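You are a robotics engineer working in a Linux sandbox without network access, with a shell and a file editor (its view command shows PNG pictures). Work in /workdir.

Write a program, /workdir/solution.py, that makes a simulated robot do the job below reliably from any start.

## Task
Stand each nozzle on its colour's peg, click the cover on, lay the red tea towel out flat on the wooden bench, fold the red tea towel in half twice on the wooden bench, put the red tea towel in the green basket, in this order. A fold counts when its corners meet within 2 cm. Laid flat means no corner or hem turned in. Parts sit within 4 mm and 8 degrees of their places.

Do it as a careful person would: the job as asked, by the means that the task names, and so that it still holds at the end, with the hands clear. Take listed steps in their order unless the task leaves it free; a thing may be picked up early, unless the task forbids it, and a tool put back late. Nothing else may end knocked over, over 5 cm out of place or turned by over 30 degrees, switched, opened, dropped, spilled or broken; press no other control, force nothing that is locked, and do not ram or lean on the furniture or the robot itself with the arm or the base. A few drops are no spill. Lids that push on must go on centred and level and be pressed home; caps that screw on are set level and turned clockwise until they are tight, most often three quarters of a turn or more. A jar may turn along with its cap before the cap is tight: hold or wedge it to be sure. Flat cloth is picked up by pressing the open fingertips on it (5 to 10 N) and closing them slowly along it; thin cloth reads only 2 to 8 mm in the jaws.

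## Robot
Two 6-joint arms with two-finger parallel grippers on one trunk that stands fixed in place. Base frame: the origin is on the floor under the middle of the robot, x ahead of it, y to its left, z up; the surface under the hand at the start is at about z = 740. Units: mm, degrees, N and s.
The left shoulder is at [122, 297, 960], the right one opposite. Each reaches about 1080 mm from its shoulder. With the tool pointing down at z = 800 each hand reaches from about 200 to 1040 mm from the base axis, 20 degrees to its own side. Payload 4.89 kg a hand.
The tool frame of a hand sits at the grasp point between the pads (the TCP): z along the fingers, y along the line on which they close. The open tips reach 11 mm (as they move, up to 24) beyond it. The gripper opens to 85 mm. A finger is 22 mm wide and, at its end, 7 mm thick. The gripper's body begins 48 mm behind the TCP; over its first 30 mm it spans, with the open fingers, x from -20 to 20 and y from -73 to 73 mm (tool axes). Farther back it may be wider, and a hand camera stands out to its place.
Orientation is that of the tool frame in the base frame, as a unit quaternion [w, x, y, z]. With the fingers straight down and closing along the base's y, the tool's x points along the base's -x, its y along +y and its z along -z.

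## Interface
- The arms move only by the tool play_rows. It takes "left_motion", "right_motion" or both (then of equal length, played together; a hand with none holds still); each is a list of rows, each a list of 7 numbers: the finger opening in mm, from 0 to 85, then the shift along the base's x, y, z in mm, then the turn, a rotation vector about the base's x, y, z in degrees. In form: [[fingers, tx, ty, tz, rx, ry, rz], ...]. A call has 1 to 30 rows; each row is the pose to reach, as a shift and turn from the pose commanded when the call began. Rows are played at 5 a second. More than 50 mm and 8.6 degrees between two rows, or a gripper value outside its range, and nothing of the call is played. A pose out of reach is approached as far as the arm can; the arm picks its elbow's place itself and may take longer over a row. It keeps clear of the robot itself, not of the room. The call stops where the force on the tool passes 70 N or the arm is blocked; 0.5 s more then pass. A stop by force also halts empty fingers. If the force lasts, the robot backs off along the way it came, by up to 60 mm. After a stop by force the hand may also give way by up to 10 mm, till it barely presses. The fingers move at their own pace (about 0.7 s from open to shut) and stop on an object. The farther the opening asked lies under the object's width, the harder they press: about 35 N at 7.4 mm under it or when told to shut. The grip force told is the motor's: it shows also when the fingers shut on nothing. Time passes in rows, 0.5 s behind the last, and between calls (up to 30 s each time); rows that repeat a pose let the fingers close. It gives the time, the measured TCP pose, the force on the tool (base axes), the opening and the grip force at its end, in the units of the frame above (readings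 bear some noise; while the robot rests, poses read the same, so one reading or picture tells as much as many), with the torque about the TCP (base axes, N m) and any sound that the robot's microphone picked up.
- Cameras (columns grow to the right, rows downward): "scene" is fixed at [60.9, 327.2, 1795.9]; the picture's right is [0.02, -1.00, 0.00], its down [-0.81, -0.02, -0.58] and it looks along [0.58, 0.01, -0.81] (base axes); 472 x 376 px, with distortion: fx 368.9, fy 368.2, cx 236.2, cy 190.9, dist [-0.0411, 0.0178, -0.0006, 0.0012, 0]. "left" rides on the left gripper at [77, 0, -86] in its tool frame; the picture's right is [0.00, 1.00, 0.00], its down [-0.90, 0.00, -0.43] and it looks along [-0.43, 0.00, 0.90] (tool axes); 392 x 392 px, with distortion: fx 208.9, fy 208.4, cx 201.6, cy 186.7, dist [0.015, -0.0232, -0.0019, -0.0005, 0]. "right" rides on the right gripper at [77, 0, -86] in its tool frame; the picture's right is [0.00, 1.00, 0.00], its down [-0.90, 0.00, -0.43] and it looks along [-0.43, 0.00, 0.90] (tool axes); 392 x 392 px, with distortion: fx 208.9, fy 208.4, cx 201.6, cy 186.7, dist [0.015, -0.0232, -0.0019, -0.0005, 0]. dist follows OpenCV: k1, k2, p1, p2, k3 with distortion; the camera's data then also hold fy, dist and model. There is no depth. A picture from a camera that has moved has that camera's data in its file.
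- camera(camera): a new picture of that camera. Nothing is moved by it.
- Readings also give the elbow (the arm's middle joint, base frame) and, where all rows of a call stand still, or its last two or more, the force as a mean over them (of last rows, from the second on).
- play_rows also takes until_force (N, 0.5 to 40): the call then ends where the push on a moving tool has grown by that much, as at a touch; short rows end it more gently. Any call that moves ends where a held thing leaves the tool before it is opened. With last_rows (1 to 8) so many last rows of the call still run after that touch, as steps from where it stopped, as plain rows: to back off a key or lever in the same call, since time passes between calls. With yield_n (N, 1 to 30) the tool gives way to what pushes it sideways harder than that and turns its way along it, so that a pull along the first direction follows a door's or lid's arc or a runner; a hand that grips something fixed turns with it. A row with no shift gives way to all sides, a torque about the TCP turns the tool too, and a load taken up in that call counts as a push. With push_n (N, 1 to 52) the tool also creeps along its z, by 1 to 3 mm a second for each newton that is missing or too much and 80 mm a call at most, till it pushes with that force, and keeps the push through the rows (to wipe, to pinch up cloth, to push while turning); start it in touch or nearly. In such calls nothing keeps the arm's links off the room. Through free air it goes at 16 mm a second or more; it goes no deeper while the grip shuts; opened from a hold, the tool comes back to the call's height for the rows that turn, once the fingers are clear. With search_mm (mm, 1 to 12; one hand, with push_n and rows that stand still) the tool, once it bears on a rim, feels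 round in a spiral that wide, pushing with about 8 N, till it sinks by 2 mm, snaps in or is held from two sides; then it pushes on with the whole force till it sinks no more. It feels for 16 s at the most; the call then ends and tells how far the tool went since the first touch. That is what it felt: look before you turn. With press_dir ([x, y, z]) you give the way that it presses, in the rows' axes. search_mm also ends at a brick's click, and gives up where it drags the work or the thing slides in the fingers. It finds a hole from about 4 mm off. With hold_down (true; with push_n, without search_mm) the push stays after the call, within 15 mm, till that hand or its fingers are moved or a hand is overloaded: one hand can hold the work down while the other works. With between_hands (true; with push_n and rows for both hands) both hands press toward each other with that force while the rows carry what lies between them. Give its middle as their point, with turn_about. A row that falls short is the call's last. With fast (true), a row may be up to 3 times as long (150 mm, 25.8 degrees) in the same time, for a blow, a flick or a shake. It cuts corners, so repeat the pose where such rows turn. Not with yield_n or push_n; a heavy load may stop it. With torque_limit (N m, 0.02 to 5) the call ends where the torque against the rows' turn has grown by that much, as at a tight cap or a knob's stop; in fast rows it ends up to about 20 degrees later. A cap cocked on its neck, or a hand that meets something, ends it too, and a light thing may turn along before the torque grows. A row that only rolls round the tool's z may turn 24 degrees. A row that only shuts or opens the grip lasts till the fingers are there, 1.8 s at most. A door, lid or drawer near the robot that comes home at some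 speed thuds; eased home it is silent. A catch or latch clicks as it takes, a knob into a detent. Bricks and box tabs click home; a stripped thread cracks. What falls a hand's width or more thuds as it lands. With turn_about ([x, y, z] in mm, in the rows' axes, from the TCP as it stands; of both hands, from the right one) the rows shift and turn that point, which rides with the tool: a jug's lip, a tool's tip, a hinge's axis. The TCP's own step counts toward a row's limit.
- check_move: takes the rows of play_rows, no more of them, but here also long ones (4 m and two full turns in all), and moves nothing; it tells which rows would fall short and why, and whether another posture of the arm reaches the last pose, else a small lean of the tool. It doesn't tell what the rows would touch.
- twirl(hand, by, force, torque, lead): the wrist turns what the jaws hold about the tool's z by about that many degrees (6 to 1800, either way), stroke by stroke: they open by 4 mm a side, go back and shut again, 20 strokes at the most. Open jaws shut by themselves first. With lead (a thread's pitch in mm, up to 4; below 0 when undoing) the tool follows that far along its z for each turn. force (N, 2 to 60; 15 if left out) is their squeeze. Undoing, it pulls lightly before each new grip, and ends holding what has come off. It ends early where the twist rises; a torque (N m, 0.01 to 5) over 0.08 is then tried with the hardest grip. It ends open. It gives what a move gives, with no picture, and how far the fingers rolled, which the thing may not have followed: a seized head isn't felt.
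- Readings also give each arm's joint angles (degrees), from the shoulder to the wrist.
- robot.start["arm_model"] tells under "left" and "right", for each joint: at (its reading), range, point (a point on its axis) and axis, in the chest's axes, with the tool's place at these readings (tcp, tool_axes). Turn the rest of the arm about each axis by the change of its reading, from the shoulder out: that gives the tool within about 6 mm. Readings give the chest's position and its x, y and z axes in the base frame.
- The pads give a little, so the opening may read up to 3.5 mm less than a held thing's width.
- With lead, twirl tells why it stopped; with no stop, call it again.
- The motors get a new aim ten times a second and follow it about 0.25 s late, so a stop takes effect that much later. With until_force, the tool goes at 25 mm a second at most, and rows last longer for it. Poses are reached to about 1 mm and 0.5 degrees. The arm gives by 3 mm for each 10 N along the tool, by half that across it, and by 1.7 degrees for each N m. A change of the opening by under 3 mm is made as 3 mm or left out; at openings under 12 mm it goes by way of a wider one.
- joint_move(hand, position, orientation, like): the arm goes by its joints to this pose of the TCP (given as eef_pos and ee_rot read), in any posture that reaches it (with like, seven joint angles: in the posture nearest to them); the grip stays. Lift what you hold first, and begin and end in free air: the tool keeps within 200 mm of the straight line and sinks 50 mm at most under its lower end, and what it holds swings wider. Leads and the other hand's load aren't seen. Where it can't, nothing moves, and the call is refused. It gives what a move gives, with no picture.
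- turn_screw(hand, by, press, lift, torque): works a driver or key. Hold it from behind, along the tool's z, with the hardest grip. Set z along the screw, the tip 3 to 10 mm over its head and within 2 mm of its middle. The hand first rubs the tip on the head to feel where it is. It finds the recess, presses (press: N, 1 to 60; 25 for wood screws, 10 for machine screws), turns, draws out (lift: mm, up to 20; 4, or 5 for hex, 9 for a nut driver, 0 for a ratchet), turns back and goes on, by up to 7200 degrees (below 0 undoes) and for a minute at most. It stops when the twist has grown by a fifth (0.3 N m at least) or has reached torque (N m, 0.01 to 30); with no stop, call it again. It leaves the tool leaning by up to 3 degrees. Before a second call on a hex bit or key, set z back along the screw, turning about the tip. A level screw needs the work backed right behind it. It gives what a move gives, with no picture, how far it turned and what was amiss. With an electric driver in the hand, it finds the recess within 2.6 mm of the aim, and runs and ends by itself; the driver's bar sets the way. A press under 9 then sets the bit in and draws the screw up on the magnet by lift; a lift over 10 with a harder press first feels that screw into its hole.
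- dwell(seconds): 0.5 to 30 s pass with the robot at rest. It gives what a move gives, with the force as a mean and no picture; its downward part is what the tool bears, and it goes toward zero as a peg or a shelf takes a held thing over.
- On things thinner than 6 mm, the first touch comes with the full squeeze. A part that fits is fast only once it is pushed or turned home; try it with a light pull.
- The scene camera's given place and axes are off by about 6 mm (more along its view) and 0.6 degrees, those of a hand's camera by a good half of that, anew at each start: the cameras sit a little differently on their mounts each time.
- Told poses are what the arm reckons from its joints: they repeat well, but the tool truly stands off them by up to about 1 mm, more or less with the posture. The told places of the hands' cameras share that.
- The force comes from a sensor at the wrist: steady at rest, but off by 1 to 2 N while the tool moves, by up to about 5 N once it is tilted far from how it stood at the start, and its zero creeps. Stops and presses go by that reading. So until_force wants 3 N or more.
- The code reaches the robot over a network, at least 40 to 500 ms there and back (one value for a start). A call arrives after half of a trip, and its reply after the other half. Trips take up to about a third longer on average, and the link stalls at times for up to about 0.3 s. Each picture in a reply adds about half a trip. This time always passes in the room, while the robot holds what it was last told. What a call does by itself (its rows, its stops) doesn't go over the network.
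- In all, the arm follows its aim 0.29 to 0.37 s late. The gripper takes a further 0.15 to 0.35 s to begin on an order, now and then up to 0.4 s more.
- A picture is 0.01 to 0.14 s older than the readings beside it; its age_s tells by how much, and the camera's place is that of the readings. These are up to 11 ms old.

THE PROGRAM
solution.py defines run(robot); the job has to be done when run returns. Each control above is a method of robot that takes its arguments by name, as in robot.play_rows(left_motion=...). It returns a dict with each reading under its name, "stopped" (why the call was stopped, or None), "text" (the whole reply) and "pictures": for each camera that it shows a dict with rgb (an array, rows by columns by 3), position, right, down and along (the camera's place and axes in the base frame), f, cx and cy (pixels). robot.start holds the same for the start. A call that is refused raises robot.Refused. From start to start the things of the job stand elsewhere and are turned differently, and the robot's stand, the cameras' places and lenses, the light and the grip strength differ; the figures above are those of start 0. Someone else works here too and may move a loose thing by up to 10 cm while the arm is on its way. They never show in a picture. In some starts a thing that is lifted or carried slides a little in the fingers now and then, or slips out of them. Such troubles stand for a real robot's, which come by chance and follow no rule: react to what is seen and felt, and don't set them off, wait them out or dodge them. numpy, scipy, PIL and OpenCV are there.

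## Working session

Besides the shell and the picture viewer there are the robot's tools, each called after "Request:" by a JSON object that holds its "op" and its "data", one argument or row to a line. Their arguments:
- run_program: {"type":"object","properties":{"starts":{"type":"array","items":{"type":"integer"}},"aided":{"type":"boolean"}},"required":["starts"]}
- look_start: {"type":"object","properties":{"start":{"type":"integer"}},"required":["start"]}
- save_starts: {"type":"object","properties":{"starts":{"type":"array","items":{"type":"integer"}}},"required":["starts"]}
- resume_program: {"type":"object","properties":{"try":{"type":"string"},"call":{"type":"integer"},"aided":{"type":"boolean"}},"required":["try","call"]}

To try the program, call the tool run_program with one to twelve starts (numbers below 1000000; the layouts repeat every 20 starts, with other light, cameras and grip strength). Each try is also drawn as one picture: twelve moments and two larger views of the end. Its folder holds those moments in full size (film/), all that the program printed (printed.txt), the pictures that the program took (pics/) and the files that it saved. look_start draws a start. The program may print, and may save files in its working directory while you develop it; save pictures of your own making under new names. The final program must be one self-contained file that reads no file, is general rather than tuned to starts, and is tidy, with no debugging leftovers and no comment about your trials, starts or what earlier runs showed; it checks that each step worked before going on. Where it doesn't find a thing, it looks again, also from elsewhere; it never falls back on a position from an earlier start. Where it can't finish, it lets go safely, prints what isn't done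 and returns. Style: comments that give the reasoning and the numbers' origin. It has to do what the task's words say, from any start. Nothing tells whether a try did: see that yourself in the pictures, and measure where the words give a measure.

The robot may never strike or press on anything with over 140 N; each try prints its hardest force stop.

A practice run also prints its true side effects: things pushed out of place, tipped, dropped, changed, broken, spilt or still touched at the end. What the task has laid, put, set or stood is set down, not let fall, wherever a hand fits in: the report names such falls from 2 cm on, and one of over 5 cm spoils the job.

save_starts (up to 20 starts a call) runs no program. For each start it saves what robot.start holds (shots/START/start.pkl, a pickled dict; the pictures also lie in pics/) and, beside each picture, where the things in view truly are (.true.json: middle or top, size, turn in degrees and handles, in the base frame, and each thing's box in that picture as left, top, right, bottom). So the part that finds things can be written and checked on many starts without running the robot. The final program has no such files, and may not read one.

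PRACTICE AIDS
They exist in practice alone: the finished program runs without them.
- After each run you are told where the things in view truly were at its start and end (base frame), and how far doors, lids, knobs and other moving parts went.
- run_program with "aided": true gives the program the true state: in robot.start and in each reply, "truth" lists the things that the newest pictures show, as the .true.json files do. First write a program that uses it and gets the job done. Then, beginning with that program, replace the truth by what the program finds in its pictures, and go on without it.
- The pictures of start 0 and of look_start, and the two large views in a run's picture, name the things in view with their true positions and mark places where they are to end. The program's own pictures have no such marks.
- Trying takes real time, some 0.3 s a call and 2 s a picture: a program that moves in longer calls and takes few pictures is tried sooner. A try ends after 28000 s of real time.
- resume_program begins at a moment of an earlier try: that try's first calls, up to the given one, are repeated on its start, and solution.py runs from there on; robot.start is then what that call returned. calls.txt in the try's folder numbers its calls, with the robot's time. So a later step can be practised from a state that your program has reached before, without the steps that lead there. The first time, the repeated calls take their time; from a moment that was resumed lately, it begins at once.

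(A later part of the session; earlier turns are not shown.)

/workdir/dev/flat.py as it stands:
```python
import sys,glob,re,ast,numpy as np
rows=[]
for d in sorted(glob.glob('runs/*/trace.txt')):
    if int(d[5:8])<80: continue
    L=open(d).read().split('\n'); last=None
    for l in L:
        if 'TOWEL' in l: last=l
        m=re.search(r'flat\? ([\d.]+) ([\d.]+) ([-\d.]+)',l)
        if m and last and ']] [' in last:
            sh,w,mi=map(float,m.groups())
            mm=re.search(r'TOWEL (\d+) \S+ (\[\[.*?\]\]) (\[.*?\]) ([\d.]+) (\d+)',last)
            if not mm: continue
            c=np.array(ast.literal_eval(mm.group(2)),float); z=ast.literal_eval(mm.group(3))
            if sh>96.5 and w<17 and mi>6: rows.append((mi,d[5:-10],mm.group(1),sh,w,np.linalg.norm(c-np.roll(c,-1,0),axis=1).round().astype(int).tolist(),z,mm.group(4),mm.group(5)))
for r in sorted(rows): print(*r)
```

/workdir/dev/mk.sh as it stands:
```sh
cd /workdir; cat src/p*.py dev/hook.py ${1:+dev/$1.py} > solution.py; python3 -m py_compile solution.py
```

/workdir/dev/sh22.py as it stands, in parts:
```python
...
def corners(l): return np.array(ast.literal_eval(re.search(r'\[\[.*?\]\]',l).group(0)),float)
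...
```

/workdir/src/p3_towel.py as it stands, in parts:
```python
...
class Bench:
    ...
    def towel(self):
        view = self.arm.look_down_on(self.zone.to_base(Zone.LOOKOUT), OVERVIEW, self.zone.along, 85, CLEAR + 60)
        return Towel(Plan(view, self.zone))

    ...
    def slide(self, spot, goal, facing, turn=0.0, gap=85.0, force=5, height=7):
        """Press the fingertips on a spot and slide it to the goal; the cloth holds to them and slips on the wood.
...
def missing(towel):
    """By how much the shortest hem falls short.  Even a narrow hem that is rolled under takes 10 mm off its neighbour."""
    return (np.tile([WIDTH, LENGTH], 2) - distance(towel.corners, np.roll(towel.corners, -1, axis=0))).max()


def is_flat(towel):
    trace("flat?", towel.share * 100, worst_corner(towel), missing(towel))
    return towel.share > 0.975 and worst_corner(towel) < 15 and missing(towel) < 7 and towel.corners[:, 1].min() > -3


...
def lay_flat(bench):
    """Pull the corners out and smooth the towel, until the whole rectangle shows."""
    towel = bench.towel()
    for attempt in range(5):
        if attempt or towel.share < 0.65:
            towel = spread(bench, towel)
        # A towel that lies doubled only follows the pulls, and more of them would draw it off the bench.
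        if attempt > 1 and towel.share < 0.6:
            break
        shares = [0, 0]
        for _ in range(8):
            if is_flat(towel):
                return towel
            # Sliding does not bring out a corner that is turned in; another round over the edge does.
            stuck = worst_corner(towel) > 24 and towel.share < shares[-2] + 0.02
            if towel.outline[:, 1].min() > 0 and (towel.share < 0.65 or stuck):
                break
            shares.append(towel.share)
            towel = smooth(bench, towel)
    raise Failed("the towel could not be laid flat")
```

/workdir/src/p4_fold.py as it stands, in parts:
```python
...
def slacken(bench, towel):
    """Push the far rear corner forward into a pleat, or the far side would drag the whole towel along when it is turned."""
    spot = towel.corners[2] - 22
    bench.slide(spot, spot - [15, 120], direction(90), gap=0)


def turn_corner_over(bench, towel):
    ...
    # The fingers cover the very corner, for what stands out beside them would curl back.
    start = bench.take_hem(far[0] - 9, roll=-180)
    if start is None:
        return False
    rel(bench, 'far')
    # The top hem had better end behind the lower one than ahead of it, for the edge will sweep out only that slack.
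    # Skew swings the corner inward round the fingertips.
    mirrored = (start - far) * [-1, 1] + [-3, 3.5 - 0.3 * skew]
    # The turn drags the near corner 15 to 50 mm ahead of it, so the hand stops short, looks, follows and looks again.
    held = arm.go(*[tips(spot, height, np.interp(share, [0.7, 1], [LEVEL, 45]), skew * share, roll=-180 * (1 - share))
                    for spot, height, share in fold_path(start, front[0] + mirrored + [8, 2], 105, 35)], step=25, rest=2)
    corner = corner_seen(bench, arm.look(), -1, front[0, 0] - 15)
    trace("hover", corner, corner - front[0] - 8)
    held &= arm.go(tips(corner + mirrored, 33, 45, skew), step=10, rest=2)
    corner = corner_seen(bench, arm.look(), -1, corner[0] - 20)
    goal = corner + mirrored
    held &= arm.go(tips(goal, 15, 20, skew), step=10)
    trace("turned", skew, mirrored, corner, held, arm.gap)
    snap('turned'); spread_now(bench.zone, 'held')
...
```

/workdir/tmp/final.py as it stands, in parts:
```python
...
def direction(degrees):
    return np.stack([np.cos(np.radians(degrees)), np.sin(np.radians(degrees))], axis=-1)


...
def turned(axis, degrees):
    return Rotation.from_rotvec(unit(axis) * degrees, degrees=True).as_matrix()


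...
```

```bash
cd /workdir && python3 dev/flat.py | tail -n +91 | awk '$1>8.5' | cut -c1-100; python3 dev/flat.py | wc -l
```

```text
8.51 104_start67 12 99.65 8.9 [286, 434, 296, 423] [1, 1, 6, 1] 0.98 8
8.52 098_start50 6 97.65 10.45 [286, 431, 288, 423] [1, 1, 7, 1] 0.97 11
8.53 091_start23 17 99.39 9.21 [283, 433, 293, 428] [1, 1, 1, 1] 0.98 7
8.67 091_start23 21 99.33 10.47 [285, 430, 294, 424] [1, 1, 1, 1] 0.98 7
8.7 107_start60 55 98.46 11.0 [289, 434, 291, 420] [1, 1, 5, 1] 0.97 8
8.81 106_start82 7 98.93 6.0 [293, 436, 286, 434] [3, 1, 1, 1] 0.99 9
8.81 115_start63 7 99.38 6.11 [287, 434, 290, 423] [3, 1, 6, 1] 0.98 7
8.84 106_start82 6 99.17 6.34 [292, 436, 286, 435] [3, 1, 1, 1] 0.99 10
8.86 106_start82 8 98.86 5.8 [291, 437, 286, 433] [3, 1, 1, 1] 0.99 9
8.92 115_start79 9 99.18 9.8 [288, 427, 288, 433] [1, 1, 1, 1] 0.98 8
8.93 116_start94 6 97.84 12.0 [283, 430, 285, 423] [1, 1, 1, 1] 0.97 10
8.94 107_start65 45 98.03 7.65 [289, 429, 296, 426] [1, 1, 1, 1] 0.97 20
8.98 092_start41 6 99.6 4.92 [288, 435, 285, 434] [2, 1, 1, 1] 0.98 11
8.99 092_start38 8 99.49 11.86 [288, 423, 290, 432] [1, 1, 6, 1] 0.98 8
8.99 115_start87 80 99.29 7.31 [283, 433, 292, 428] [4, 1, 9, 1] 0.98 10
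9.0 090_start31 6 99.41 5.2 [294, 429, 285, 431] [2, 1, 1, 1] 0.99 8
9.0 090_start34 8 99.37 9.86 [288, 428, 290, 435] [1, 1, 1, 1] 0.99 7
9.08 090_start30 7 99.18 9.73 [285, 431, 292, 434] [3, 1, 2, 1] 0.98 8
9.19 090_start30 16 98.62 12.28 [280, 433, 295, 421] [7, 1, 6, 1] 0.97 8
9.22 116_start92 5 96.92 11.09 [288, 432, 288, 423] [1, 1, 2, 1] 0.96 16
9.28 116_start99 7 99.0 10.01 [286, 428, 291, 433] [1, 1, 9, 1] 0.98 9
9.41 099_start55 8 99.56 6.44 [285, 432, 294, 435] [1, 1, 8, 1] 0.99 11
9.43 099_start65 7 98.63 11.85 [282, 431, 293, 423] [1, 1, 1, 1] 0.97 9
9.43 107_start75 5 97.46 9.23 [290, 432, 284, 424] [3, 1, 1, 1] 0.97 10
9.46 106_start87 19 99.03 10.46 [283, 435, 292, 419] [1, 1, 3, 1] 0.97 9
9.5 106_start84 13 99.13 9.62 [284, 433, 297, 423] [1, 1, 5, 1] 0.99 9
9.62 106_start82 53 99.31 6.06 [283, 435, 294, 435] [2, 1, 6, 1] 0.99 7
9.64 107_start60 30 98.54 9.05 [281, 435, 293, 429] [1, 1, 1, -1] 0.98 13
9.67 107_start75 6 98.82 10.4 [284, 433, 289, 422] [3, 1, 1, 1] 0.97 8
9.7 091_start23 20 99.4 10.06 [286, 427, 293, 434] [1, 1, 1, 1] 0.98 7
9.71 092_start39 6 98.4 13.91 [282, 429, 292, 423] [1, 1, 1, 1] 0.97 9
9.76 115_start82 22 98.89 10.16 [287, 433, 286, 424] [1, 1, 2, 1] 0.99 10
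9.77 103_start56 6 97.44 13.78 [284, 432, 286, 423] [1, 1, 5, 1] 0.96 11
9.8 099_start63 8 99.05 11.13 [287, 425, 292, 435] [1, 1, 1, 1] 0.98 8
9.86 104_start73 6 98.6 12.09 [283, 430, 291, 423] [1, 1, 7, 1] 0.98 9
9.9 090_start31 7 99.38 6.87 [291, 430, 290, 425] [2, 1, 1, 1] 0.99 8
9.94 090_start30 8 99.3 10.93 [287, 426, 288, 434] [3, 1, 2, 1] 0.97 9
9.97 091_start23 19 99.64 10.82 [282, 433, 294, 434] [1, 1, 1, 1] 0.99 8
9.97 115_start82 8 98.48 11.23 [287, 426, 292, 432] [1, 1, 3, 1] 0.99 8
9.98 115_start87 33 98.48 6.36 [282, 433, 292, 426] [1, 1, 4, 1] 0.97 12
10.0 090_start30 17 99.33 11.28 [284, 431, 294, 435] [6, 1, 7, 1] 0.98 8
10.0 104_start73 8 99.11 12.09 [288, 423, 288, 435] [1, 1, 7, 1] 0.98 8
10.0 106_start81 5 98.36 5.59 [286, 432, 285, 431] [2, 1, -4, -9] 0.97 7
10.0 116_start99 8 98.69 12.51 [288, 422, 288, 434] [1, 1, 8, 1] 0.98 9
10.14 098_start54 12 99.08 10.16 [292, 432, 293, 421] [1, 1, 9, 1] 0.98 11
10.28 106_start78 40 99.74 9.97 [290, 433, 295, 423] [1, 1, 7, 1] 0.98 8
10.29 107_start65 66 98.67 11.79 [287, 431, 293, 422] [1, 1, 8, 1] 0.96 8
10.32 116_start92 6 98.41 12.28 [284, 431, 293, 422] [1, 1, 1, 1] 0.98 9
10.43 106_start78 25 98.12 9.48 [292, 433, 292, 420] [1, 1, 8, 1] 0.97 12
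10.46 107_start63 21 98.94 9.35 [285, 436, 291, 422] [1, 1, 2, 1] 0.98 8
10.47 099_start64 6 98.35 12.87 [282, 432, 294, 421] [1, 1, 2, 1] 0.98 9
10.52 098_start54 13 99.32 9.27 [289, 432, 294, 422] [1, 1, 8, 1] 0.99 8
10.52 104_start74 6 98.77 11.84 [284, 431, 292, 422] [1, 1, 6, 1] 0.97 7
10.54 115_start77 6 96.89 8.91 [286, 432, 288, 421] [3, 1, 2, 1] 0.96 12
10.66 115_start87 64 99.63 11.54 [285, 434, 296, 423] [1, 1, 8, 1] 0.98 10
10.7 098_start50 7 98.37 12.23 [282, 430, 291, 423] [1, 1, 7, 1] 0.97 8
10.73 115_start82 23 98.36 7.13 [292, 430, 285, 429] [1, 1, 3, 1] 0.98 11
10.76 115_start82 24 99.09 6.39 [288, 424, 288, 432] [1, 1, 4, 1] 0.98 9
10.8 106_start78 26 99.32 9.92 [289, 432, 295, 423] [1, 1, 8, 1] 0.98 8
10.82 104_start75 23 99.11 13.01 [287, 429, 277, 422] [2, 1, 7, 1] 0.96 15
10.84 104_start75 6 97.85 11.71 [283, 430, 282, 423] [1, 1, 7, 1] 0.96 10
10.86 098_start50 9 99.01 10.9 [287, 424, 289, 434] [1, 1, 7, 1] 0.98 8
10.89 115_start83 5 97.53 5.88 [286, 432, 288, 428] [1, 1, -9, -11] 0.98 7
10.91 091_start23 18 99.33 10.57 [282, 433, 293, 434] [1, 1, 1, 1] 0.98 8
10.91 092_start35 6 99.11 10.8 [289, 433, 285, 433] [2, 1, 2, 1] 0.98 10
10.94 099_start60 6 99.22 11.56 [292, 435, 283, 434] [2, 1, 7, 1] 0.99 12
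10.94 115_start87 81 100.02 9.01 [286, 435, 291, 423] [4, 1, 8, 1] 0.97 12
10.96 107_start72 7 98.32 14.14 [281, 432, 295, 420] [1, 1, 1, 1] 0.97 10
10.99 115_start87 57 98.89 6.52 [280, 434, 295, 430] [2, 1, 8, 1] 0.98 12
11.0 092_start39 8 99.19 13.54 [289, 425, 290, 433] [1, 1, 1, 1] 0.97 9
11.0 104_start71 6 99.45 6.58 [289, 432, 283, 432] [2, 1, 1, 1] 0.98 9
11.0 107_start60 6 99.28 7.02 [292, 434, 281, 436] [2, 1, 9, 1] 0.98 13
11.1 107_start82 25 98.42 10.44 [282, 434, 295, 428] [1, 1, 7, 1] 0.98 10
11.11 104_start72 21 99.24 10.99 [284, 432, 296, 421] [1, 1, 3, 1] 0.98 7
11.14 090_start21 6 99.58 13.42 [285, 431, 295, 417] [1, 1, 1, 1] 0.97 11
11.2 099_start59 6 97.96 15.82 [281, 429, 292, 424] [1, 1, 1, 1] 0.97 10
11.2 116_start95 6 98.7 12.1 [284, 433, 295, 421] [1, 1, 1, 1] 0.97 8
11.21 106_start79 6 97.62 15.29 [281, 429, 292, 425] [1, 1, 4, 1] 0.97 9
11.28 107_start65 7 98.57 12.28 [284, 430, 294, 422] [1, 1, 1, 1] 0.97 9
11.36 091_start23 6 97.7 12.55 [283, 433, 283, 425] [1, 1, 1, 1] 0.96 15
11.45 106_start88 19 98.7 11.24 [284, 433, 289, 420] [2, 1, 5, 1] 0.97 9
11.51 098_start43 6 97.52 13.68 [281, 430, 285, 419] [1, 1, 7, 1] 0.97 10
11.55 099_start55 7 99.06 10.37 [273, 433, 292, 426] [1, 1, 7, 1] 0.98 15
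11.58 115_start68 6 98.21 12.81 [284, 432, 292, 422] [1, 1, 1, 1] 0.97 7
11.6 106_start87 63 99.52 11.95 [285, 436, 295, 420] [1, 1, 5, 1] 0.98 8
11.68 115_start79 7 97.14 12.64 [284, 432, 284, 422] [1, 1, 1, 1] 0.96 14
11.83 103_start59 6 97.13 14.07 [285, 430, 282, 420] [1, 1, 7, 1] 0.96 15
11.88 116_start99 6 97.86 13.87 [282, 428, 292, 423] [1, 1, 8, 1] 0.97 11
11.91 115_start87 18 99.17 6.58 [280, 432, 290, 432] [1, 1, 4, 1] 0.98 11
11.95 115_start87 56 98.14 7.74 [281, 432, 290, 433] [3, 1, 8, 1] 0.98 13
11.96 090_start30 6 97.92 14.19 [282, 431, 284, 421] [4, 1, 1, 1] 0.97 14
11.97 104_start67 11 99.21 8.43 [292, 434, 292, 421] [1, 1, 7, 1] 0.98 13
12.0 104_start75 24 98.88 13.01 [288, 422, 278, 427] [2, 1, 10, 1] 0.96 14
12.01 106_start85 6 98.49 12.66 [283, 428, 291, 423] [1, 1, 7, 1] 0.96 10
12.04 099_start61 6 98.16 14.22 [284, 428, 294, 418] [2, 1, 7, 1] 0.96 9
12.19 106_start84 12 98.49 9.79 [292, 433, 293, 419] [1, 1, 5, 1] 0.98 15
12.2 107_start87 6 98.29 13.44 [283, 431, 293, 419] [1, 1, 7, 1] 0.97 8
12.25 106_start87 34 99.47 11.44 [285, 435, 294, 420] [1, 1, 4, 1] 0.98 8
12.38 090_start34 6 97.9 13.17 [283, 433, 291, 420] [1, 1, 1, 1] 0.97 9
12.43 115_start75 6 98.33 12.77 [283, 431, 294, 420] [1, 1, 7, 1] 0.97 8
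12.45 104_start75 49 99.33 12.09 [284, 434, 296, 418] [2, 1, 7, 1] 0.97 14
12.46 092_start33 6 97.8 14.23 [284, 429, 290, 419] [1, 1, 10, 1] 0.97 10
12.48 099_start63 6 97.94 13.79 [282, 431, 295, 420] [1, 1, 1, 1] 0.97 8
12.49 092_start36 6 97.05 14.64 [284, 431, 288, 418] [1, 1, 1, 1] 0.95 11
12.62 090_start28 7 97.95 9.1 [295, 430, 279, 430] [1, 1, 3, 1] 0.97 19
12.64 104_start75 22 98.68 11.56 [290, 429, 269, 424] [2, 1, 8, 1] 0.97 16
12.76 106_start87 18 97.75 11.56 [290, 434, 287, 416] [1, 1, 4, 1] 0.97 14
12.84 090_start30 10 98.78 12.4 [287, 422, 286, 435] [3, 1, 2, 1] 0.98 11
12.86 116_start93 7 98.16 12.67 [284, 432, 293, 420] [2, 1, 1, 1] 0.97 9
12.95 107_start79 49 96.6 6.8 [289, 436, 292, 421] [1, 1, 4, 1] 0.97 24
13.07 115_start78 6 98.15 14.0 [282, 430, 291, 417] [1, 1, 7, 1] 0.97 9
13.09 092_start42 6 98.5 13.74 [283, 432, 295, 418] [1, 1, 3, 1] 0.97 7
13.1 104_start75 68 99.22 13.53 [287, 432, 295, 418] [2, 1, 7, 1] 0.98 9
13.2 107_start83 6 98.17 13.8 [282, 432, 295, 418] [1, 1, 1, 1] 0.97 8
13.21 115_start85 6 97.76 14.08 [282, 432, 291, 419] [1, 1, 1, 1] 0.96 8
13.22 103_start58 6 97.81 14.48 [282, 429, 290, 418] [1, 1, 10, 1] 0.96 10
13.23 116_start90 6 98.01 14.6 [283, 429, 292, 417] [1, 1, 6, 1] 0.97 8
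13.33 103_start63 6 97.74 14.43 [282, 430, 290, 418] [1, 1, 10, 1] 0.97 10
13.63 115_start77 7 97.53 14.69 [282, 432, 292, 419] [3, 1, 1, 1] 0.97 10
13.66 099_start55 6 98.82 9.73 [266, 432, 292, 430] [1, 1, 8, 1] 0.99 15
13.68 107_start79 20 98.48 7.73 [284, 437, 292, 418] [1, 1, 3, 1] 0.98 9
13.77 115_start63 6 98.42 10.88 [291, 434, 280, 433] [3, 1, 6, 1] 0.97 13
13.89 106_start68 5 97.24 12.44 [286, 431, 289, 425] [1, 1, -9, -12] 0.97 7
13.89 106_start83 6 98.55 14.66 [284, 430, 295, 417] [1, 1, 5, 1] 0.97 8
13.91 115_start87 55 98.41 9.44 [278, 433, 295, 430] [2, 1, 8, 1] 0.98 14
13.93 092_start40 11 99.45 9.19 [275, 435, 290, 428] [1, 1, 2, 1] 0.97 12
13.94 092_start37 5 98.05 8.93 [282, 430, 289, 433] [1, 1, -9, -8] 0.98 9
13.97 103_start60 6 98.27 14.33 [281, 430, 292, 418] [1, 1, 8, 1] 0.97 9
13.97 104_start75 30 99.1 13.85 [287, 432, 294, 416] [2, 1, 8, 1] 0.98 8
13.98 098_start53 6 98.58 7.57 [292, 434, 280, 435] [2, 1, 1, 1] 0.98 13
13.98 116_start97 5 96.85 9.87 [287, 430, 286, 429] [1, 1, -11, -13] 0.99 7
14.09 092_start38 6 98.26 14.31 [285, 430, 294, 417] [1, 1, 5, 1] 0.96 8
14.26 106_start78 68 99.01 14.12 [289, 433, 294, 419] [1, 1, 6, 1] 0.97 9
14.31 104_start75 48 98.54 13.01 [290, 433, 295, 416] [2, 1, 8, 1] 0.97 13
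14.4 115_start87 40 99.33 13.43 [285, 436, 296, 420] [1, 1, 7, 1] 0.98 11
14.43 106_start87 48 99.01 14.62 [286, 435, 293, 416] [1, 1, 3, 1] 0.98 9
14.44 104_start75 67 98.25 11.32 [291, 432, 293, 415] [2, 1, 8, 1] 0.97 12
14.67 107_start79 64 98.38 9.18 [283, 436, 294, 419] [1, 1, 4, 1] 0.98 8
14.69 090_start30 15 97.45 11.59 [289, 433, 292, 413] [6, 1, 7, 1] 0.96 16
14.76 116_start98 6 97.61 10.01 [284, 431, 291, 431] [1, 1, -10, -1] 0.98 7
14.86 092_start40 9 98.83 9.06 [268, 435, 291, 423] [1, 1, 1, 1] 0.97 19
14.95 106_start86 6 98.75 9.12 [293, 432, 277, 435] [2, 1, 2, 1] 0.98 13
14.96 106_start78 54 99.1 15.43 [290, 433, 295, 417] [1, 1, 6, 1] 0.98 9
15.0 098_start49 5 97.75 9.38 [282, 431, 292, 434] [1, 1, -10, -3] 0.98 7
15.0 104_start76 6 98.79 8.51 [292, 435, 278, 434] [3, 1, 3, 1] 0.97 14
15.0 106_start87 5 97.55 10.15 [282, 429, 290, 429] [1, 1, -10, -10] 0.98 7
15.0 115_start88 6 98.66 10.55 [289, 432, 280, 432] [4, 1, 2, 1] 0.98 14
15.13 106_start88 18 96.51 15.84 [289, 433, 277, 420] [2, 1, 5, 1] 0.95 14
15.45 104_start75 29 98.09 11.76 [291, 433, 292, 414] [2, 1, 9, 1] 0.97 13
15.56 107_start60 56 99.08 13.4 [286, 437, 295, 415] [1, 1, 4, 1] 0.97 8
15.78 087_start4 5 98.18 12.71 [282, 427, 289, 429] [2, 1, -14, -11] 0.98 9
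15.9 106_start80 5 96.52 12.54 [281, 428, 286, 424] [1, 1, -11, -16] 0.97 9
16.0 098_start51 5 97.34 13.89 [287, 426, 284, 425] [1, 1, -10, -12] 1.00 6
16.0 103_start66 6 98.34 10.0 [292, 435, 279, 436] [3, 1, 3, 1] 0.98 13
16.0 107_start88 6 98.36 11.54 [290, 432, 276, 434] [3, 1, 10, 1] 0.98 14
16.37 115_start82 6 97.02 15.66 [283, 433, 291, 415] [1, 1, 1, 1] 0.97 8
16.85 092_start40 7 98.77 11.77 [264, 435, 291, 426] [1, 1, 1, 1] 0.97 21
16.91 092_start24 5 96.93 10.02 [267, 429, 291, 429] [1, 1, -12, -11] 0.98 16
16.98 115_start87 5 97.81 14.82 [285, 429, 288, 433] [1, 1, -10, -8] 0.99 7
16.98 116_start91 5 97.69 12.48 [287, 429, 288, 425] [1, 1, -10, -12] 0.99 6
17.12 104_start75 21 98.51 16.12 [286, 426, 262, 418] [2, 1, 10, 1] 0.96 14
17.39 090_start28 6 97.09 10.01 [295, 431, 275, 430] [1, 1, 3, 1] 0.96 21
17.46 115_start87 88 99.19 13.89 [288, 435, 295, 417] [1, 1, 7, 1] 0.98 13
17.91 099_start56 7 99.2 14.21 [291, 431, 275, 435] [2, 1, 1, 1] 0.98 15
17.94 103_start62 5 97.57 12.53 [286, 428, 288, 432] [1, 1, -14, -10] 0.99 7
18.0 115_start87 17 96.66 12.18 [275, 429, 283, 431] [1, 1, 4, 1] 0.95 15
18.62 106_start78 39 98.17 9.57 [294, 433, 294, 411] [1, 1, 8, 1] 0.97 17
18.89 098_start47 5 98.0 12.92 [282, 428, 291, 436] [1, 1, -14, -4] 0.99 9
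18.97 116_start96 5 96.63 13.61 [284, 428, 285, 430] [1, 1, -12, -11] 0.99 8
19.29 115_start82 30 98.26 13.94 [289, 433, 294, 415] [2, 1, 6, 1] 0.98 8
19.8 098_start52 6 97.45 16.87 [291, 432, 271, 433] [3, 1, 10, 1] 0.96 16
20.73 107_start63 5 97.38 14.71 [285, 427, 290, 433] [1, 1, -15, -1] 0.98 7
22.18 115_start87 63 98.08 11.37 [292, 435, 294, 408] [1, 1, 8, 1] 0.97 19
23.0 092_start40 6 97.6 15.0 [252, 434, 290, 429] [1, 1, 1, 1] 0.97 21
23.57 106_start87 62 97.71 12.1 [292, 435, 293, 406] [1, 1, 6, 1] 0.96 18
23.9 106_start87 33 97.57 12.83 [293, 435, 291, 404] [1, 1, 5, 1] 0.96 18
24.56 115_start87 39 97.05 13.89 [292, 435, 292, 406] [1, 1, 8, 1] 0.96 21
25.56 106_start87 47 96.53 14.88 [291, 435, 290, 402] [1, 1, 4, 1] 0.96 18
26.64 115_start82 29 96.87 15.55 [294, 433, 292, 407] [2, 1, 7, 1] 0.97 17
27.93 115_start87 87 97.92 16.07 [290, 435, 294, 403] [1, 1, 8, 1] 0.96 27
296
```

```bash
cd /workdir && python3 - <<'EOF'
s=open('src/p3_towel.py').read()
s=s.replace('''def is_flat(towel):
''','''def is_flat(towel, shortfall=7.0):
''').replace("missing(towel) < 7 and towel.corners[:, 1].min() > -3","missing(towel) < shortfall and towel.corners[:, 1].min() > -3")
s=s.replace('''        for _ in range(8):
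            if is_flat(towel):
                return towel
''','''        for count in range(8):
            # Friction may keep a hem gathered by up to 9 mm however often it is slid.
            if is_flat(towel, 7 if count < 4 else 9):
                return towel
''')
open('src/p3_towel.py','w').write(s)
s=open('src/p4_fold.py').read()
s=s.replace('''    """Push the far rear corner forward into a pleat, or the far side would drag the whole towel along when it is turned."""
    spot = towel.corners[2] - 22
    bench.slide(spot, spot - [15, 120], direction(90), gap=0)''','''    """Push the far rear corner inward into a pleat, or the far side would drag the whole towel along when it is turned.

    Pushed along the diagonal, it keeps within a side's length of both front corners, and the front hem stays put.
    """
    spot = towel.corners[2] - 22
    bench.slide(spot, spot - [80, 100], direction(90), gap=0)''')
s=s.replace("[8, 2], 105, 35)]","[8, 2], 138, 35)]")
s=s.replace('''    # The turn drags the near corner 15 to 50 mm ahead of it, so the hand stops short, looks, follows and looks again.
''','''    # An arch nearly as high as half the hem peels the cloth up to the crease; a flatter pull would push the lower layer.
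    # The near corner still gives way by 5 to 30 mm, so the hand stops short, looks, follows and looks again.
''')
open('src/p4_fold.py','w').write(s)
EOF
sh dev/mk.sh t7
```

```text
(no output)
```

Request:
{"op": "run_program", "data": {
  "starts": [78,89,90,91,93,94,96,97,98,99,101,111],
  "aided": true
}}

```text
start 78: the program ran to its end; ended at 433 s after 201 calls; force stops 0; side effects: none; picture: runs/144_start78/film.png
truly, at the start (base frame, mm): red piping nozzle middle [477.0, 197.0, 766.0], turned -135.0 degrees; orange piping nozzle middle [368.0, 222.0, 766.0], turned -135.0 degrees; yellow piping nozzle middle [544.0, 130.0, 766.0], turned -135.0 degrees; green piping nozzle middle [410.0, 264.0, 766.0], turned -135.0 degrees; blue piping nozzle middle [502.0, 88.0, 766.0], turned -135.0 degrees; purple piping nozzle middle [435.0, 155.0, 766.0], turned -135.0 degrees; case cover middle [504.0, 334.0, 784.0], turned -135.0 degrees; red tea towel middle [741.0, 460.0, 759.0], its own corners [[838.0, 461.0, 741.0], [822.0, 387.0, 741.0], [622.0, 502.0, 741.0], [749.0, 606.0, 741.0]], 26% lying open; wooden bench top [890.0, 327.0, 740.0], turned -135.0 degrees; towel basket top [974.0, 676.0, 744.0], turned -159.0 degrees; nozzle leaflet middle [891.0, -49.0, 873.0], turned -139.0 degrees; nozzle case middle [614.0, 224.0, 765.0], turned -135.0 degrees; nozzle tray middle [511.0, 231.0, 746.0], turned -135.0 degrees
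truly, at the end (base frame, mm): red piping nozzle middle [477.0, 197.0, 766.0], turned -135.0 degrees; orange piping nozzle middle [368.0, 222.0, 766.0], turned -135.0 degrees; yellow piping nozzle middle [544.0, 130.0, 766.0], turned -135.0 degrees; green piping nozzle middle [410.0, 264.0, 766.0], turned -135.0 degrees; blue piping nozzle middle [502.0, 88.0, 766.0], turned -135.0 degrees; purple piping nozzle middle [435.0, 155.0, 766.0], turned -135.0 degrees; case cover middle [504.0, 334.0, 784.0], turned -135.0 degrees; red tea towel middle [970.0, 697.0, 751.0], its own corners [[863.0, 757.0, 745.0], [865.0, 753.0, 747.0], [861.0, 762.0, 749.0], [863.0, 755.0, 757.0]], 26% lying open; wooden bench top [890.0, 327.0, 740.0], turned -135.0 degrees; towel basket top [984.0, 684.0, 744.0], turned -159.0 degrees; green basket middle [984.0, 684.0, 760.0], turned -159.0 degrees
truly, parts that move: door lever turns from 0 (shut) to 40 (open) degrees: -0 at the start, -0 to -0 on the way, -0 at the end

start 89: the program ran to its end; ended at 358 s after 174 calls; force stops 0; side effects: none; picture: runs/144_start89/film.png
truly, at the start (base frame, mm): red piping nozzle middle [477.0, 197.0, 766.0], turned -135.0 degrees; orange piping nozzle middle [368.0, 222.0, 766.0], turned -135.0 degrees; yellow piping nozzle middle [544.0, 130.0, 766.0], turned -135.0 degrees; green piping nozzle middle [410.0, 264.0, 766.0], turned -135.0 degrees; blue piping nozzle middle [502.0, 88.0, 766.0], turned -135.0 degrees; purple piping nozzle middle [435.0, 155.0, 766.0], turned -135.0 degrees; case cover middle [504.0, 334.0, 784.0], turned -135.0 degrees; red tea towel middle [741.0, 460.0, 759.0], its own corners [[838.0, 461.0, 741.0], [822.0, 387.0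, 741.0], [622.0, 502.0, 741.0], [749.0, 606.0, 741.0]], 26% lying open; wooden bench top [890.0, 327.0, 740.0], turned -135.0 degrees; towel basket top [987.0, 697.0, 744.0], turned -111.0 degrees; nozzle leaflet middle [840.0, -81.0, 873.0], turned -138.0 degrees; nozzle tray middle [511.0, 231.0, 746.0], turned -135.0 degrees; nozzle case middle [614.0, 224.0, 765.0], turned -135.0 degrees
truly, at the end (base frame, mm): red piping nozzle middle [477.0, 197.0, 766.0], turned -135.0 degrees; orange piping nozzle middle [368.0, 222.0, 766.0], turned -135.0 degrees; yellow piping nozzle middle [544.0, 130.0, 766.0], turned -135.0 degrees; green piping nozzle middle [410.0, 264.0, 766.0], turned -135.0 degrees; blue piping nozzle middle [502.0, 88.0, 766.0], turned -135.0 degrees; purple piping nozzle middle [435.0, 155.0, 766.0], turned -135.0 degrees; case cover middle [504.0, 334.0, 784.0], turned -135.0 degrees; red tea towel middle [962.0, 634.0, 758.0], its own corners [[972.0, 462.0, 742.0], [931.0, 481.0, 743.0], [864.0, 677.0, 745.0], [859.0, 668.0, 755.0]], 33% lying open; wooden bench top [890.0, 327.0, 740.0], turned -135.0 degrees; towel basket top [987.0, 697.0, 744.0], turned -111.0 degrees

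start 90: the program ran to its end; ended at 347 s after 166 calls; force stops 0; side effects: none; picture: runs/144_start90/film.png
truly, at the start (base frame, mm): red piping nozzle middle [477.0, 197.0, 766.0], turned -135.0 degrees; orange piping nozzle middle [368.0, 222.0, 766.0], turned -135.0 degrees; yellow piping nozzle middle [544.0, 130.0, 766.0], turned -135.0 degrees; green piping nozzle middle [410.0, 264.0, 766.0], turned -135.0 degrees; blue piping nozzle middle [502.0, 88.0, 766.0], turned -135.0 degrees; purple piping nozzle middle [435.0, 155.0, 766.0], turned -135.0 degrees; case cover middle [504.0, 334.0, 784.0], turned -135.0 degrees; red tea towel middle [741.0, 460.0, 759.0], its own corners [[838.0, 461.0, 741.0], [822.0, 387.0, 741.0], [622.0, 502.0, 741.0], [749.0, 606.0, 741.0]], 26% lying open; wooden bench top [890.0, 327.0, 740.0], turned -135.0 degrees; towel basket top [1013.0, 692.0, 744.0], turned -152.0 degrees; nozzle leaflet middle [800.0, -91.0, 873.0], turned -127.0 degrees; nozzle tray middle [511.0, 231.0, 746.0], turned -135.0 degrees; nozzle case middle [614.0, 224.0, 765.0], turned -135.0 degrees
truly, at the end (base frame, mm): red piping nozzle middle [477.0, 197.0, 766.0], turned -135.0 degrees; orange piping nozzle middle [368.0, 222.0, 766.0], turned -135.0 degrees; yellow piping nozzle middle [544.0, 130.0, 766.0], turned -135.0 degrees; green piping nozzle middle [410.0, 264.0, 766.0], turned -135.0 degrees; blue piping nozzle middle [502.0, 88.0, 766.0], turned -135.0 degrees; purple piping nozzle middle [435.0, 155.0, 766.0], turned -135.0 degrees; case cover middle [504.0, 334.0, 784.0], turned -135.0 degrees; red tea towel middle [990.0, 688.0, 755.0], its own corners [[882.0, 746.0, 745.0], [880.0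, 739.0, 745.0], [876.0, 742.0, 747.0], [881.0, 735.0, 757.0]], 23% lying open; wooden bench top [890.0, 327.0, 740.0], turned -135.0 degrees; towel basket top [1006.0, 686.0, 744.0], turned -152.0 degrees
truly, parts that move: door lever turns from 0 (shut) to 40 (open) degrees: -0 at the start, -0 to -0 on the way, -0 at the end

start 91: the program ran to its end; ended at 356 s after 164 calls; force stops 0; side effects: none; picture: runs/144_start91/film.png
truly, at the start (base frame, mm): red piping nozzle middle [583.0, 233.0, 766.0], turned -135.0 degrees; orange piping nozzle middle [474.0, 257.0, 766.0], turned -135.0 degrees; yellow piping nozzle middle [651.0, 165.0, 766.0], turned -135.0 degrees; green piping nozzle middle [516.0, 300.0, 766.0], turned -135.0 degrees; blue piping nozzle middle [608.0, 123.0, 766.0], turned -135.0 degrees; purple piping nozzle middle [541.0, 190.0, 766.0], turned -135.0 degrees; case cover middle [610.0, 370.0, 784.0], turned -135.0 degrees; red tea towel middle [846.0, 495.0, 759.0], its own corners [[944.0, 497.0, 741.0], [928.0, 422.0, 741.0], [731.0, 543.0, 741.0], [847.0, 643.0, 741.0]], 26% lying open; wooden bench top [996.0, 362.0, 740.0], turned -135.0 degrees; towel basket top [1039.0, 665.0, 744.0], turned -111.0 degrees; nozzle tray middle [617.0, 267.0, 746.0], turned -135.0 degrees; nozzle case middle [721.0, 260.0, 765.0], turned -135.0 degrees
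truly, at the end (base frame, mm): red piping nozzle middle [583.0, 233.0, 766.0], turned -135.0 degrees; orange piping nozzle middle [474.0, 257.0, 766.0], turned -135.0 degrees; yellow piping nozzle middle [651.0, 165.0, 766.0], turned -135.0 degrees; green piping nozzle middle [516.0, 300.0, 766.0], turned -135.0 degrees; blue piping nozzle middle [608.0, 123.0, 766.0], turned -135.0 degrees; purple piping nozzle middle [541.0, 190.0, 766.0], turned -135.0 degrees; case cover middle [610.0, 370.0, 784.0], turned -135.0 degrees; red tea towel middle [1022.0, 666.0, 752.0], its own corners [[904.0, 625.0, 745.0], [908.0, 619.0, 747.0], [903.0, 633.0, 747.0], [911.0, 627.0, 756.0]], 25% lying open; wooden bench top [996.0, 362.0, 740.0], turned -135.0 degrees; towel basket top [1041.0, 666.0, 744.0], turned -111.0 degrees; green basket middle [1041.0, 666.0, 760.0], turned -111.0 degrees

start 93: the program ran to its end; ended at 376 s after 164 calls; force stops 0; side effects: none; picture: runs/144_start93/film.png
truly, at the start (base frame, mm): red piping nozzle middle [513.0, 303.0, 766.0], turned -135.0 degrees; orange piping nozzle middle [403.0, 328.0, 766.0], turned -135.0 degrees; yellow piping nozzle middle [580.0, 236.0, 766.0], turned -135.0 degrees; green piping nozzle middle [445.0, 371.0, 766.0], turned -135.0 degrees; blue piping nozzle middle [537.0, 194.0, 766.0], turned -135.0 degrees; purple piping nozzle middle [470.0, 261.0, 766.0], turned -135.0 degrees; case cover middle [540.0, 441.0, 784.0], turned -135.0 degrees; red tea towel middle [777.0, 566.0, 759.0], its own corners [[874.0, 567.0, 741.0], [857.0, 493.0, 741.0], [657.0, 608.0, 741.0], [785.0, 712.0, 741.0]], 26% lying open; wooden bench top [925.0, 433.0, 740.0], turned -135.0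 degrees; towel basket top [1006.0, 792.0, 744.0], turned -139.0 degrees; nozzle tray middle [547.0, 337.0, 746.0], turned -135.0 degrees; nozzle case middle [650.0, 330.0, 765.0], turned -135.0 degrees; nozzle leaflet middle [853.0, 34.0, 873.0], turned -138.0 degrees
truly, at the end (base frame, mm): red piping nozzle middle [513.0, 303.0, 766.0], turned -135.0 degrees; orange piping nozzle middle [403.0, 328.0, 766.0], turned -135.0 degrees; yellow piping nozzle middle [580.0, 236.0, 766.0], turned -135.0 degrees; green piping nozzle middle [445.0, 371.0, 766.0], turned -135.0 degrees; blue piping nozzle middle [537.0, 194.0, 766.0], turned -135.0 degrees; purple piping nozzle middle [470.0, 261.0, 766.0], turned -135.0 degrees; case cover middle [540.0, 441.0, 784.0], turned -135.0 degrees; red tea towel middle [965.0, 779.0, 750.0], its own corners [[842.0, 801.0, 745.0], [846.0, 797.0, 747.0], [844.0, 809.0, 749.0], [847.0, 802.0, 756.0]], 25% lying open; wooden bench top [925.0, 433.0, 740.0], turned -135.0 degrees; towel basket top [988.0, 775.0, 744.0], turned -139.0 degrees; green basket middle [988.0, 775.0, 760.0], turned -139.0 degrees

start 94: the program ran to its end; ended at 372 s after 190 calls; force stops 0; side effects: none; picture: runs/144_start94/film.png
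truly, at the start (base frame, mm): red piping nozzle middle [477.0, 197.0, 766.0], turned -135.0 degrees; orange piping nozzle middle [368.0, 222.0, 766.0], turned -135.0 degrees; yellow piping nozzle middle [544.0, 130.0, 766.0], turned -135.0 degrees; green piping nozzle middle [410.0, 264.0, 766.0], turned -135.0 degrees; blue piping nozzle middle [502.0, 88.0, 766.0], turned -135.0 degrees; purple piping nozzle middle [435.0, 155.0, 766.0], turned -135.0 degrees; case cover middle [504.0, 334.0, 784.0], turned -135.0 degrees; red tea towel middle [741.0, 460.0, 759.0], its own corners [[838.0, 461.0, 741.0], [822.0, 387.0, 741.0], [622.0, 502.0, 741.0], [749.0, 606.0, 741.0]], 26% lying open; wooden bench top [890.0, 327.0, 740.0], turned -135.0 degrees; towel basket top [963.0, 647.0, 744.0], turned -159.0 degrees; nozzle leaflet middle [855.0, -52.0, 873.0], turned -141.0 degrees; nozzle case middle [614.0, 224.0, 765.0], turned -135.0 degrees; nozzle tray middle [511.0, 231.0, 746.0], turned -135.0 degrees
truly, at the end (base frame, mm): red piping nozzle middle [477.0, 197.0, 766.0], turned -135.0 degrees; orange piping nozzle middle [368.0, 222.0, 766.0], turned -135.0 degrees; yellow piping nozzle middle [544.0, 130.0, 766.0], turned -135.0 degrees; green piping nozzle middle [410.0, 264.0, 766.0], turned -135.0 degrees; blue piping nozzle middle [502.0, 88.0, 766.0], turned -135.0 degrees; purple piping nozzle middle [435.0, 155.0, 766.0], turned -135.0 degrees; case cover middle [504.0, 334.0, 784.0], turned -135.0 degrees; red tea towel middle [954.0, 663.0, 751.0], its own corners [[845.0, 720.0, 749.0], [846.0, 713.0, 749.0], [848.0, 725.0, 750.0], [847.0, 716.0, 755.0]], 25% lying open; wooden bench top [890.0, 327.0, 740.0], turned -135.0 degrees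; towel basket top [966.0, 651.0, 744.0], turned -158.0 degrees; green basket middle [966.0, 651.0, 760.0], turned -158.0 degrees

start 96: the program ran to its end; ended at 379 s after 159 calls; force stops 0; side effects: none; picture: runs/144_start96/film.png
truly, at the start (base frame, mm): red piping nozzle middle [548.0, 268.0, 766.0], turned -135.0 degrees; orange piping nozzle middle [438.0, 293.0, 766.0], turned -135.0 degrees; yellow piping nozzle middle [615.0, 201.0, 766.0], turned -135.0 degrees; green piping nozzle middle [481.0, 335.0, 766.0], turned -135.0 degrees; blue piping nozzle middle [573.0, 158.0, 766.0], turned -135.0 degrees; purple piping nozzle middle [506.0, 226.0, 766.0], turned -135.0 degrees; case cover middle [575.0, 405.0, 784.0], turned -135.0 degrees; red tea towel middle [812.0, 530.0, 759.0], its own corners [[909.0, 532.0, 741.0], [893.0, 458.0, 741.0], [693.0, 573.0, 741.0], [820.0, 677.0, 741.0]], 26% lying open; wooden bench top [960.0, 397.0, 740.0], turned -135.0 degrees; towel basket top [1008.0, 721.0, 744.0], turned -119.0 degrees; nozzle tray middle [582.0, 302.0, 746.0], turned -135.0 degrees; nozzle case middle [685.0, 295.0, 765.0], turned -135.0 degrees; nozzle leaflet middle [919.0, 23.0, 873.0], turned -136.0 degrees
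truly, at the end (base frame, mm): red piping nozzle middle [548.0, 268.0, 766.0], turned -135.0 degrees; orange piping nozzle middle [438.0, 293.0, 766.0], turned -135.0 degrees; yellow piping nozzle middle [615.0, 201.0, 766.0], turned -135.0 degrees; green piping nozzle middle [481.0, 335.0, 766.0], turned -135.0 degrees; blue piping nozzle middle [573.0, 158.0, 766.0], turned -135.0 degrees; purple piping nozzle middle [506.0, 226.0, 766.0], turned -135.0 degrees; case cover middle [575.0, 405.0, 784.0], turned -135.0 degrees; red tea towel middle [997.0, 726.0, 749.0], its own corners [[869.0, 695.0, 745.0], [878.0, 729.0, 745.0], [876.0, 718.0, 747.0], [872.0, 711.0, 755.0]], 28% lying open; wooden bench top [960.0, 397.0, 740.0], turned -135.0 degrees; towel basket top [1014.0, 724.0, 744.0], turned -119.0 degrees; green basket middle [1014.0, 724.0, 760.0], turned -119.0 degrees

start 97: the program ran to its end; ended at 349 s after 186 calls; force stops 0; side effects: none; picture: runs/144_start97/film.png
truly, at the start (base frame, mm): red piping nozzle middle [477.0, 197.0, 766.0], turned -135.0 degrees; orange piping nozzle middle [368.0, 222.0, 766.0], turned -135.0 degrees; yellow piping nozzle middle [544.0, 130.0, 766.0], turned -135.0 degrees; green piping nozzle middle [410.0, 264.0, 766.0], turned -135.0 degrees; blue piping nozzle middle [502.0, 88.0, 766.0], turned -135.0 degrees; purple piping nozzle middle [435.0, 155.0, 766.0], turned -135.0 degrees; case cover middle [504.0, 334.0, 784.0], turned -135.0 degrees; red tea towel middle [741.0, 460.0, 759.0], its own corners [[838.0, 461.0, 741.0], [822.0, 387.0, 741.0], [622.0, 502.0, 741.0], [749.0, 606.0, 741.0]], 26% lying open; wooden bench top [890.0, 327.0, 740.0], turned -135.0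 degrees; towel basket top [955.0, 699.0, 744.0], turned -133.0 degrees; nozzle leaflet middle [824.0, -100.0, 873.0], turned -134.0 degrees; nozzle case middle [614.0, 224.0, 765.0], turned -135.0 degrees; nozzle tray middle [511.0, 231.0, 746.0], turned -135.0 degrees
truly, at the end (base frame, mm): red piping nozzle middle [477.0, 197.0, 766.0], turned -135.0 degrees; orange piping nozzle middle [368.0, 222.0, 766.0], turned -135.0 degrees; yellow piping nozzle middle [544.0, 130.0, 766.0], turned -135.0 degrees; green piping nozzle middle [410.0, 264.0, 766.0], turned -135.0 degrees; blue piping nozzle middle [502.0, 88.0, 766.0], turned -135.0 degrees; purple piping nozzle middle [435.0, 155.0, 766.0], turned -135.0 degrees; case cover middle [504.0, 334.0, 784.0], turned -135.0 degrees; red tea towel middle [933.0, 694.0, 753.0], its own corners [[809.0, 711.0, 747.0], [816.0, 707.0, 748.0], [811.0, 713.0, 751.0], [816.0, 709.0, 758.0]], 23% lying open; wooden bench top [890.0, 327.0, 740.0], turned -135.0 degrees; towel basket top [955.0, 699.0, 744.0], turned -133.0 degrees; green basket middle [955.0, 699.0, 760.0], turned -133.0 degrees

start 98: the program ran to its end; ended at 336 s after 160 calls; force stops 0; side effects: none; picture: runs/144_start98/film.png
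truly, at the start (base frame, mm): red piping nozzle middle [477.0, 197.0, 766.0], turned -135.0 degrees; orange piping nozzle middle [368.0, 222.0, 766.0], turned -135.0 degrees; yellow piping nozzle middle [544.0, 130.0, 766.0], turned -135.0 degrees; green piping nozzle middle [410.0, 264.0, 766.0], turned -135.0 degrees; blue piping nozzle middle [502.0, 88.0, 766.0], turned -135.0 degrees; purple piping nozzle middle [435.0, 155.0, 766.0], turned -135.0 degrees; case cover middle [504.0, 334.0, 784.0], turned -135.0 degrees; red tea towel middle [741.0, 460.0, 759.0], its own corners [[838.0, 461.0, 741.0], [822.0, 387.0, 741.0], [622.0, 502.0, 741.0], [749.0, 606.0, 741.0]], 26% lying open; wooden bench top [890.0, 327.0, 740.0], turned -135.0 degrees; towel basket top [974.0, 676.0, 744.0], turned -159.0 degrees; nozzle tray middle [511.0, 231.0, 746.0], turned -135.0 degrees; nozzle case middle [614.0, 224.0, 765.0], turned -135.0 degrees; nozzle leaflet middle [891.0, -49.0, 873.0], turned -139.0 degrees
truly, at the end (base frame, mm): red piping nozzle middle [477.0, 197.0, 766.0], turned -135.0 degrees; orange piping nozzle middle [368.0, 222.0, 766.0], turned -135.0 degrees; yellow piping nozzle middle [544.0, 130.0, 766.0], turned -135.0 degrees; green piping nozzle middle [410.0, 264.0, 766.0], turned -135.0 degrees; blue piping nozzle middle [502.0, 88.0, 766.0], turned -135.0 degrees; purple piping nozzle middle [435.0, 155.0, 766.0], turned -135.0 degrees; case cover middle [504.0, 334.0, 784.0], turned -135.0 degrees; red tea towel middle [996.0, 679.0, 758.0], its own corners [[1035.0, 648.0, 765.0], [849.0, 748.0, 757.0], [884.0, 789.0, 763.0], [1007.0, 669.0, 745.0]], 26% lying open; wooden bench top [890.0, 327.0, 740.0], turned -135.0 degrees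; towel basket top [986.0, 686.0, 744.0], turned -160.0 degrees
truly, parts that move: door lever turns from 0 (shut) to 40 (open) degrees: -0 at the start, -0 to -0 on the way, -0 at the end

start 99: the program ran to its end; ended at 376 s after 185 calls; force stops 0; side effects: none; picture: runs/144_start99/film.png
truly, at the start (base frame, mm): red piping nozzle middle [548.0, 127.0, 766.0], turned -135.0 degrees; orange piping nozzle middle [438.0, 151.0, 766.0], turned -135.0 degrees; yellow piping nozzle middle [615.0, 59.0, 766.0], turned -135.0 degrees; green piping nozzle middle [481.0, 194.0, 766.0], turned -135.0 degrees; blue piping nozzle middle [573.0, 17.0, 766.0], turned -135.0 degrees; purple piping nozzle middle [506.0, 84.0, 766.0], turned -135.0 degrees; case cover middle [575.0, 264.0, 784.0], turned -135.0 degrees; red tea towel middle [812.0, 389.0, 759.0], its own corners [[909.0, 390.0, 741.0], [893.0, 317.0, 741.0], [693.0, 431.0, 741.0], [820.0, 535.0, 741.0]], 26% lying open; wooden bench top [960.0, 256.0, 740.0], turned -135.0 degrees; towel basket top [970.0, 573.0, 744.0], turned -129.0 degrees; nozzle tray middle [582.0, 161.0, 746.0], turned -135.0 degrees; nozzle case middle [685.0, 153.0, 765.0], turned -135.0 degrees; nozzle leaflet middle [905.0, -156.0, 873.0], turned -140.0 degrees
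truly, at the end (base frame, mm): red piping nozzle middle [548.0, 127.0, 766.0], turned -135.0 degrees; orange piping nozzle middle [438.0, 151.0, 766.0], turned -135.0 degrees; yellow piping nozzle middle [615.0, 59.0, 766.0], turned -135.0 degrees; green piping nozzle middle [481.0, 194.0, 766.0], turned -135.0 degrees; blue piping nozzle middle [573.0, 17.0, 766.0], turned -135.0 degrees; purple piping nozzle middle [506.0, 84.0, 766.0], turned -135.0 degrees; case cover middle [575.0, 264.0, 784.0], turned -135.0 degrees; red tea towel middle [957.0, 583.0, 751.0], its own corners [[830.0, 581.0, 745.0], [838.0, 578.0, 747.0], [837.0, 590.0, 750.0], [840.0, 577.0, 759.0]], 26% lying open; wooden bench top [960.0, 256.0, 740.0], turned -135.0 degrees; towel basket top [975.0, 577.0, 744.0], turned -130.0 degrees; green basket middle [975.0, 577.0, 760.0], turned -130.0 degrees

start 101: the program ran to its end; ended at 368 s after 179 calls; force stops 0; side effects: none; picture: runs/144_start101/film.png
truly, at the start (base frame, mm): red piping nozzle middle [548.0, 127.0, 766.0], turned -135.0 degrees; orange piping nozzle middle [438.0, 151.0, 766.0], turned -135.0 degrees; yellow piping nozzle middle [615.0, 59.0, 766.0], turned -135.0 degrees; green piping nozzle middle [481.0, 194.0, 766.0], turned -135.0 degrees; blue piping nozzle middle [573.0, 17.0, 766.0], turned -135.0 degrees; purple piping nozzle middle [506.0, 84.0, 766.0], turned -135.0 degrees; case cover middle [575.0, 264.0, 784.0], turned -135.0 degrees; red tea towel middle [812.0, 389.0, 759.0], its own corners [[909.0, 390.0, 741.0], [893.0, 317.0, 741.0], [693.0, 431.0, 741.0], [820.0, 535.0, 741.0]], 26% lying open; wooden bench top [960.0, 256.0, 740.0], turned -135.0 degrees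; towel basket top [1059.0, 611.0, 744.0], turned -147.0 degrees; nozzle case middle [685.0, 153.0, 765.0], turned -135.0 degrees; nozzle tray middle [582.0, 161.0, 746.0], turned -135.0 degrees; nozzle leaflet middle [932.0, -121.0, 873.0], turned -129.0 degrees
truly, at the end (base frame, mm): red piping nozzle middle [548.0, 127.0, 766.0], turned -135.0 degrees; orange piping nozzle middle [438.0, 151.0, 766.0], turned -135.0 degrees; yellow piping nozzle middle [615.0, 59.0, 766.0], turned -135.0 degrees; green piping nozzle middle [481.0, 194.0, 766.0], turned -135.0 degrees; blue piping nozzle middle [573.0, 17.0, 766.0], turned -135.0 degrees; purple piping nozzle middle [506.0, 84.0, 766.0], turned -135.0 degrees; case cover middle [575.0, 264.0, 784.0], turned -135.0 degrees; red tea towel middle [1020.0, 597.0, 752.0], its own corners [[904.0, 638.0, 746.0], [908.0, 626.0, 746.0], [903.0, 637.0, 750.0], [904.0, 629.0, 756.0]], 24% lying open; wooden bench top [960.0, 256.0, 740.0], turned -135.0 degrees; towel basket top [1038.0, 591.0, 744.0], turned -147.0 degrees; green basket middle [1038.0, 591.0, 760.0], turned -147.0 degrees

start 111: the program ran to its end; ended at 402 s after 169 calls; force stops 0; side effects: none; picture: runs/144_start111/film.png
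truly, at the start (base frame, mm): red piping nozzle middle [583.0, 233.0, 766.0], turned -135.0 degrees; orange piping nozzle middle [474.0, 257.0, 766.0], turned -135.0 degrees; yellow piping nozzle middle [651.0, 165.0, 766.0], turned -135.0 degrees; green piping nozzle middle [516.0, 300.0, 766.0], turned -135.0 degrees; blue piping nozzle middle [608.0, 123.0, 766.0], turned -135.0 degrees; purple piping nozzle middle [541.0, 190.0, 766.0], turned -135.0 degrees; case cover middle [610.0, 370.0, 784.0], turned -135.0 degrees; red tea towel middle [846.0, 495.0, 759.0], its own corners [[944.0, 497.0, 741.0], [928.0, 422.0, 741.0], [731.0, 543.0, 741.0], [847.0, 643.0, 741.0]], 26% lying open; wooden bench top [996.0, 362.0, 740.0], turned -135.0 degrees; towel basket top [1039.0, 665.0, 744.0], turned -111.0 degrees; nozzle tray middle [617.0, 267.0, 746.0], turned -135.0 degrees; nozzle case middle [721.0, 260.0, 765.0], turned -135.0 degrees; nozzle leaflet middle [969.0, -50.0, 873.0], turned -135.0 degrees
truly, at the end (base frame, mm): red piping nozzle middle [583.0, 233.0, 766.0], turned -135.0 degrees; orange piping nozzle middle [474.0, 257.0, 766.0], turned -135.0 degrees; yellow piping nozzle middle [651.0, 165.0, 766.0], turned -135.0 degrees; green piping nozzle middle [516.0, 300.0, 766.0], turned -135.0 degrees; blue piping nozzle middle [608.0, 123.0, 766.0], turned -135.0 degrees; purple piping nozzle middle [541.0, 190.0, 766.0], turned -135.0 degrees; case cover middle [610.0, 370.0, 784.0], turned -135.0 degrees; red tea towel middle [1024.0, 661.0, 748.0], its own corners [[900.0, 628.0, 745.0], [902.0, 629.0, 747.0], [901.0, 630.0, 750.0], [907.0, 627.0, 760.0]], 26% lying open; wooden bench top [996.0, 362.0, 740.0], turned -135.0 degrees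; towel basket top [1043.0, 668.0, 744.0], turned -111.0 degrees; green basket middle [1043.0, 668.0, 760.0], turned -111.0 degrees
```

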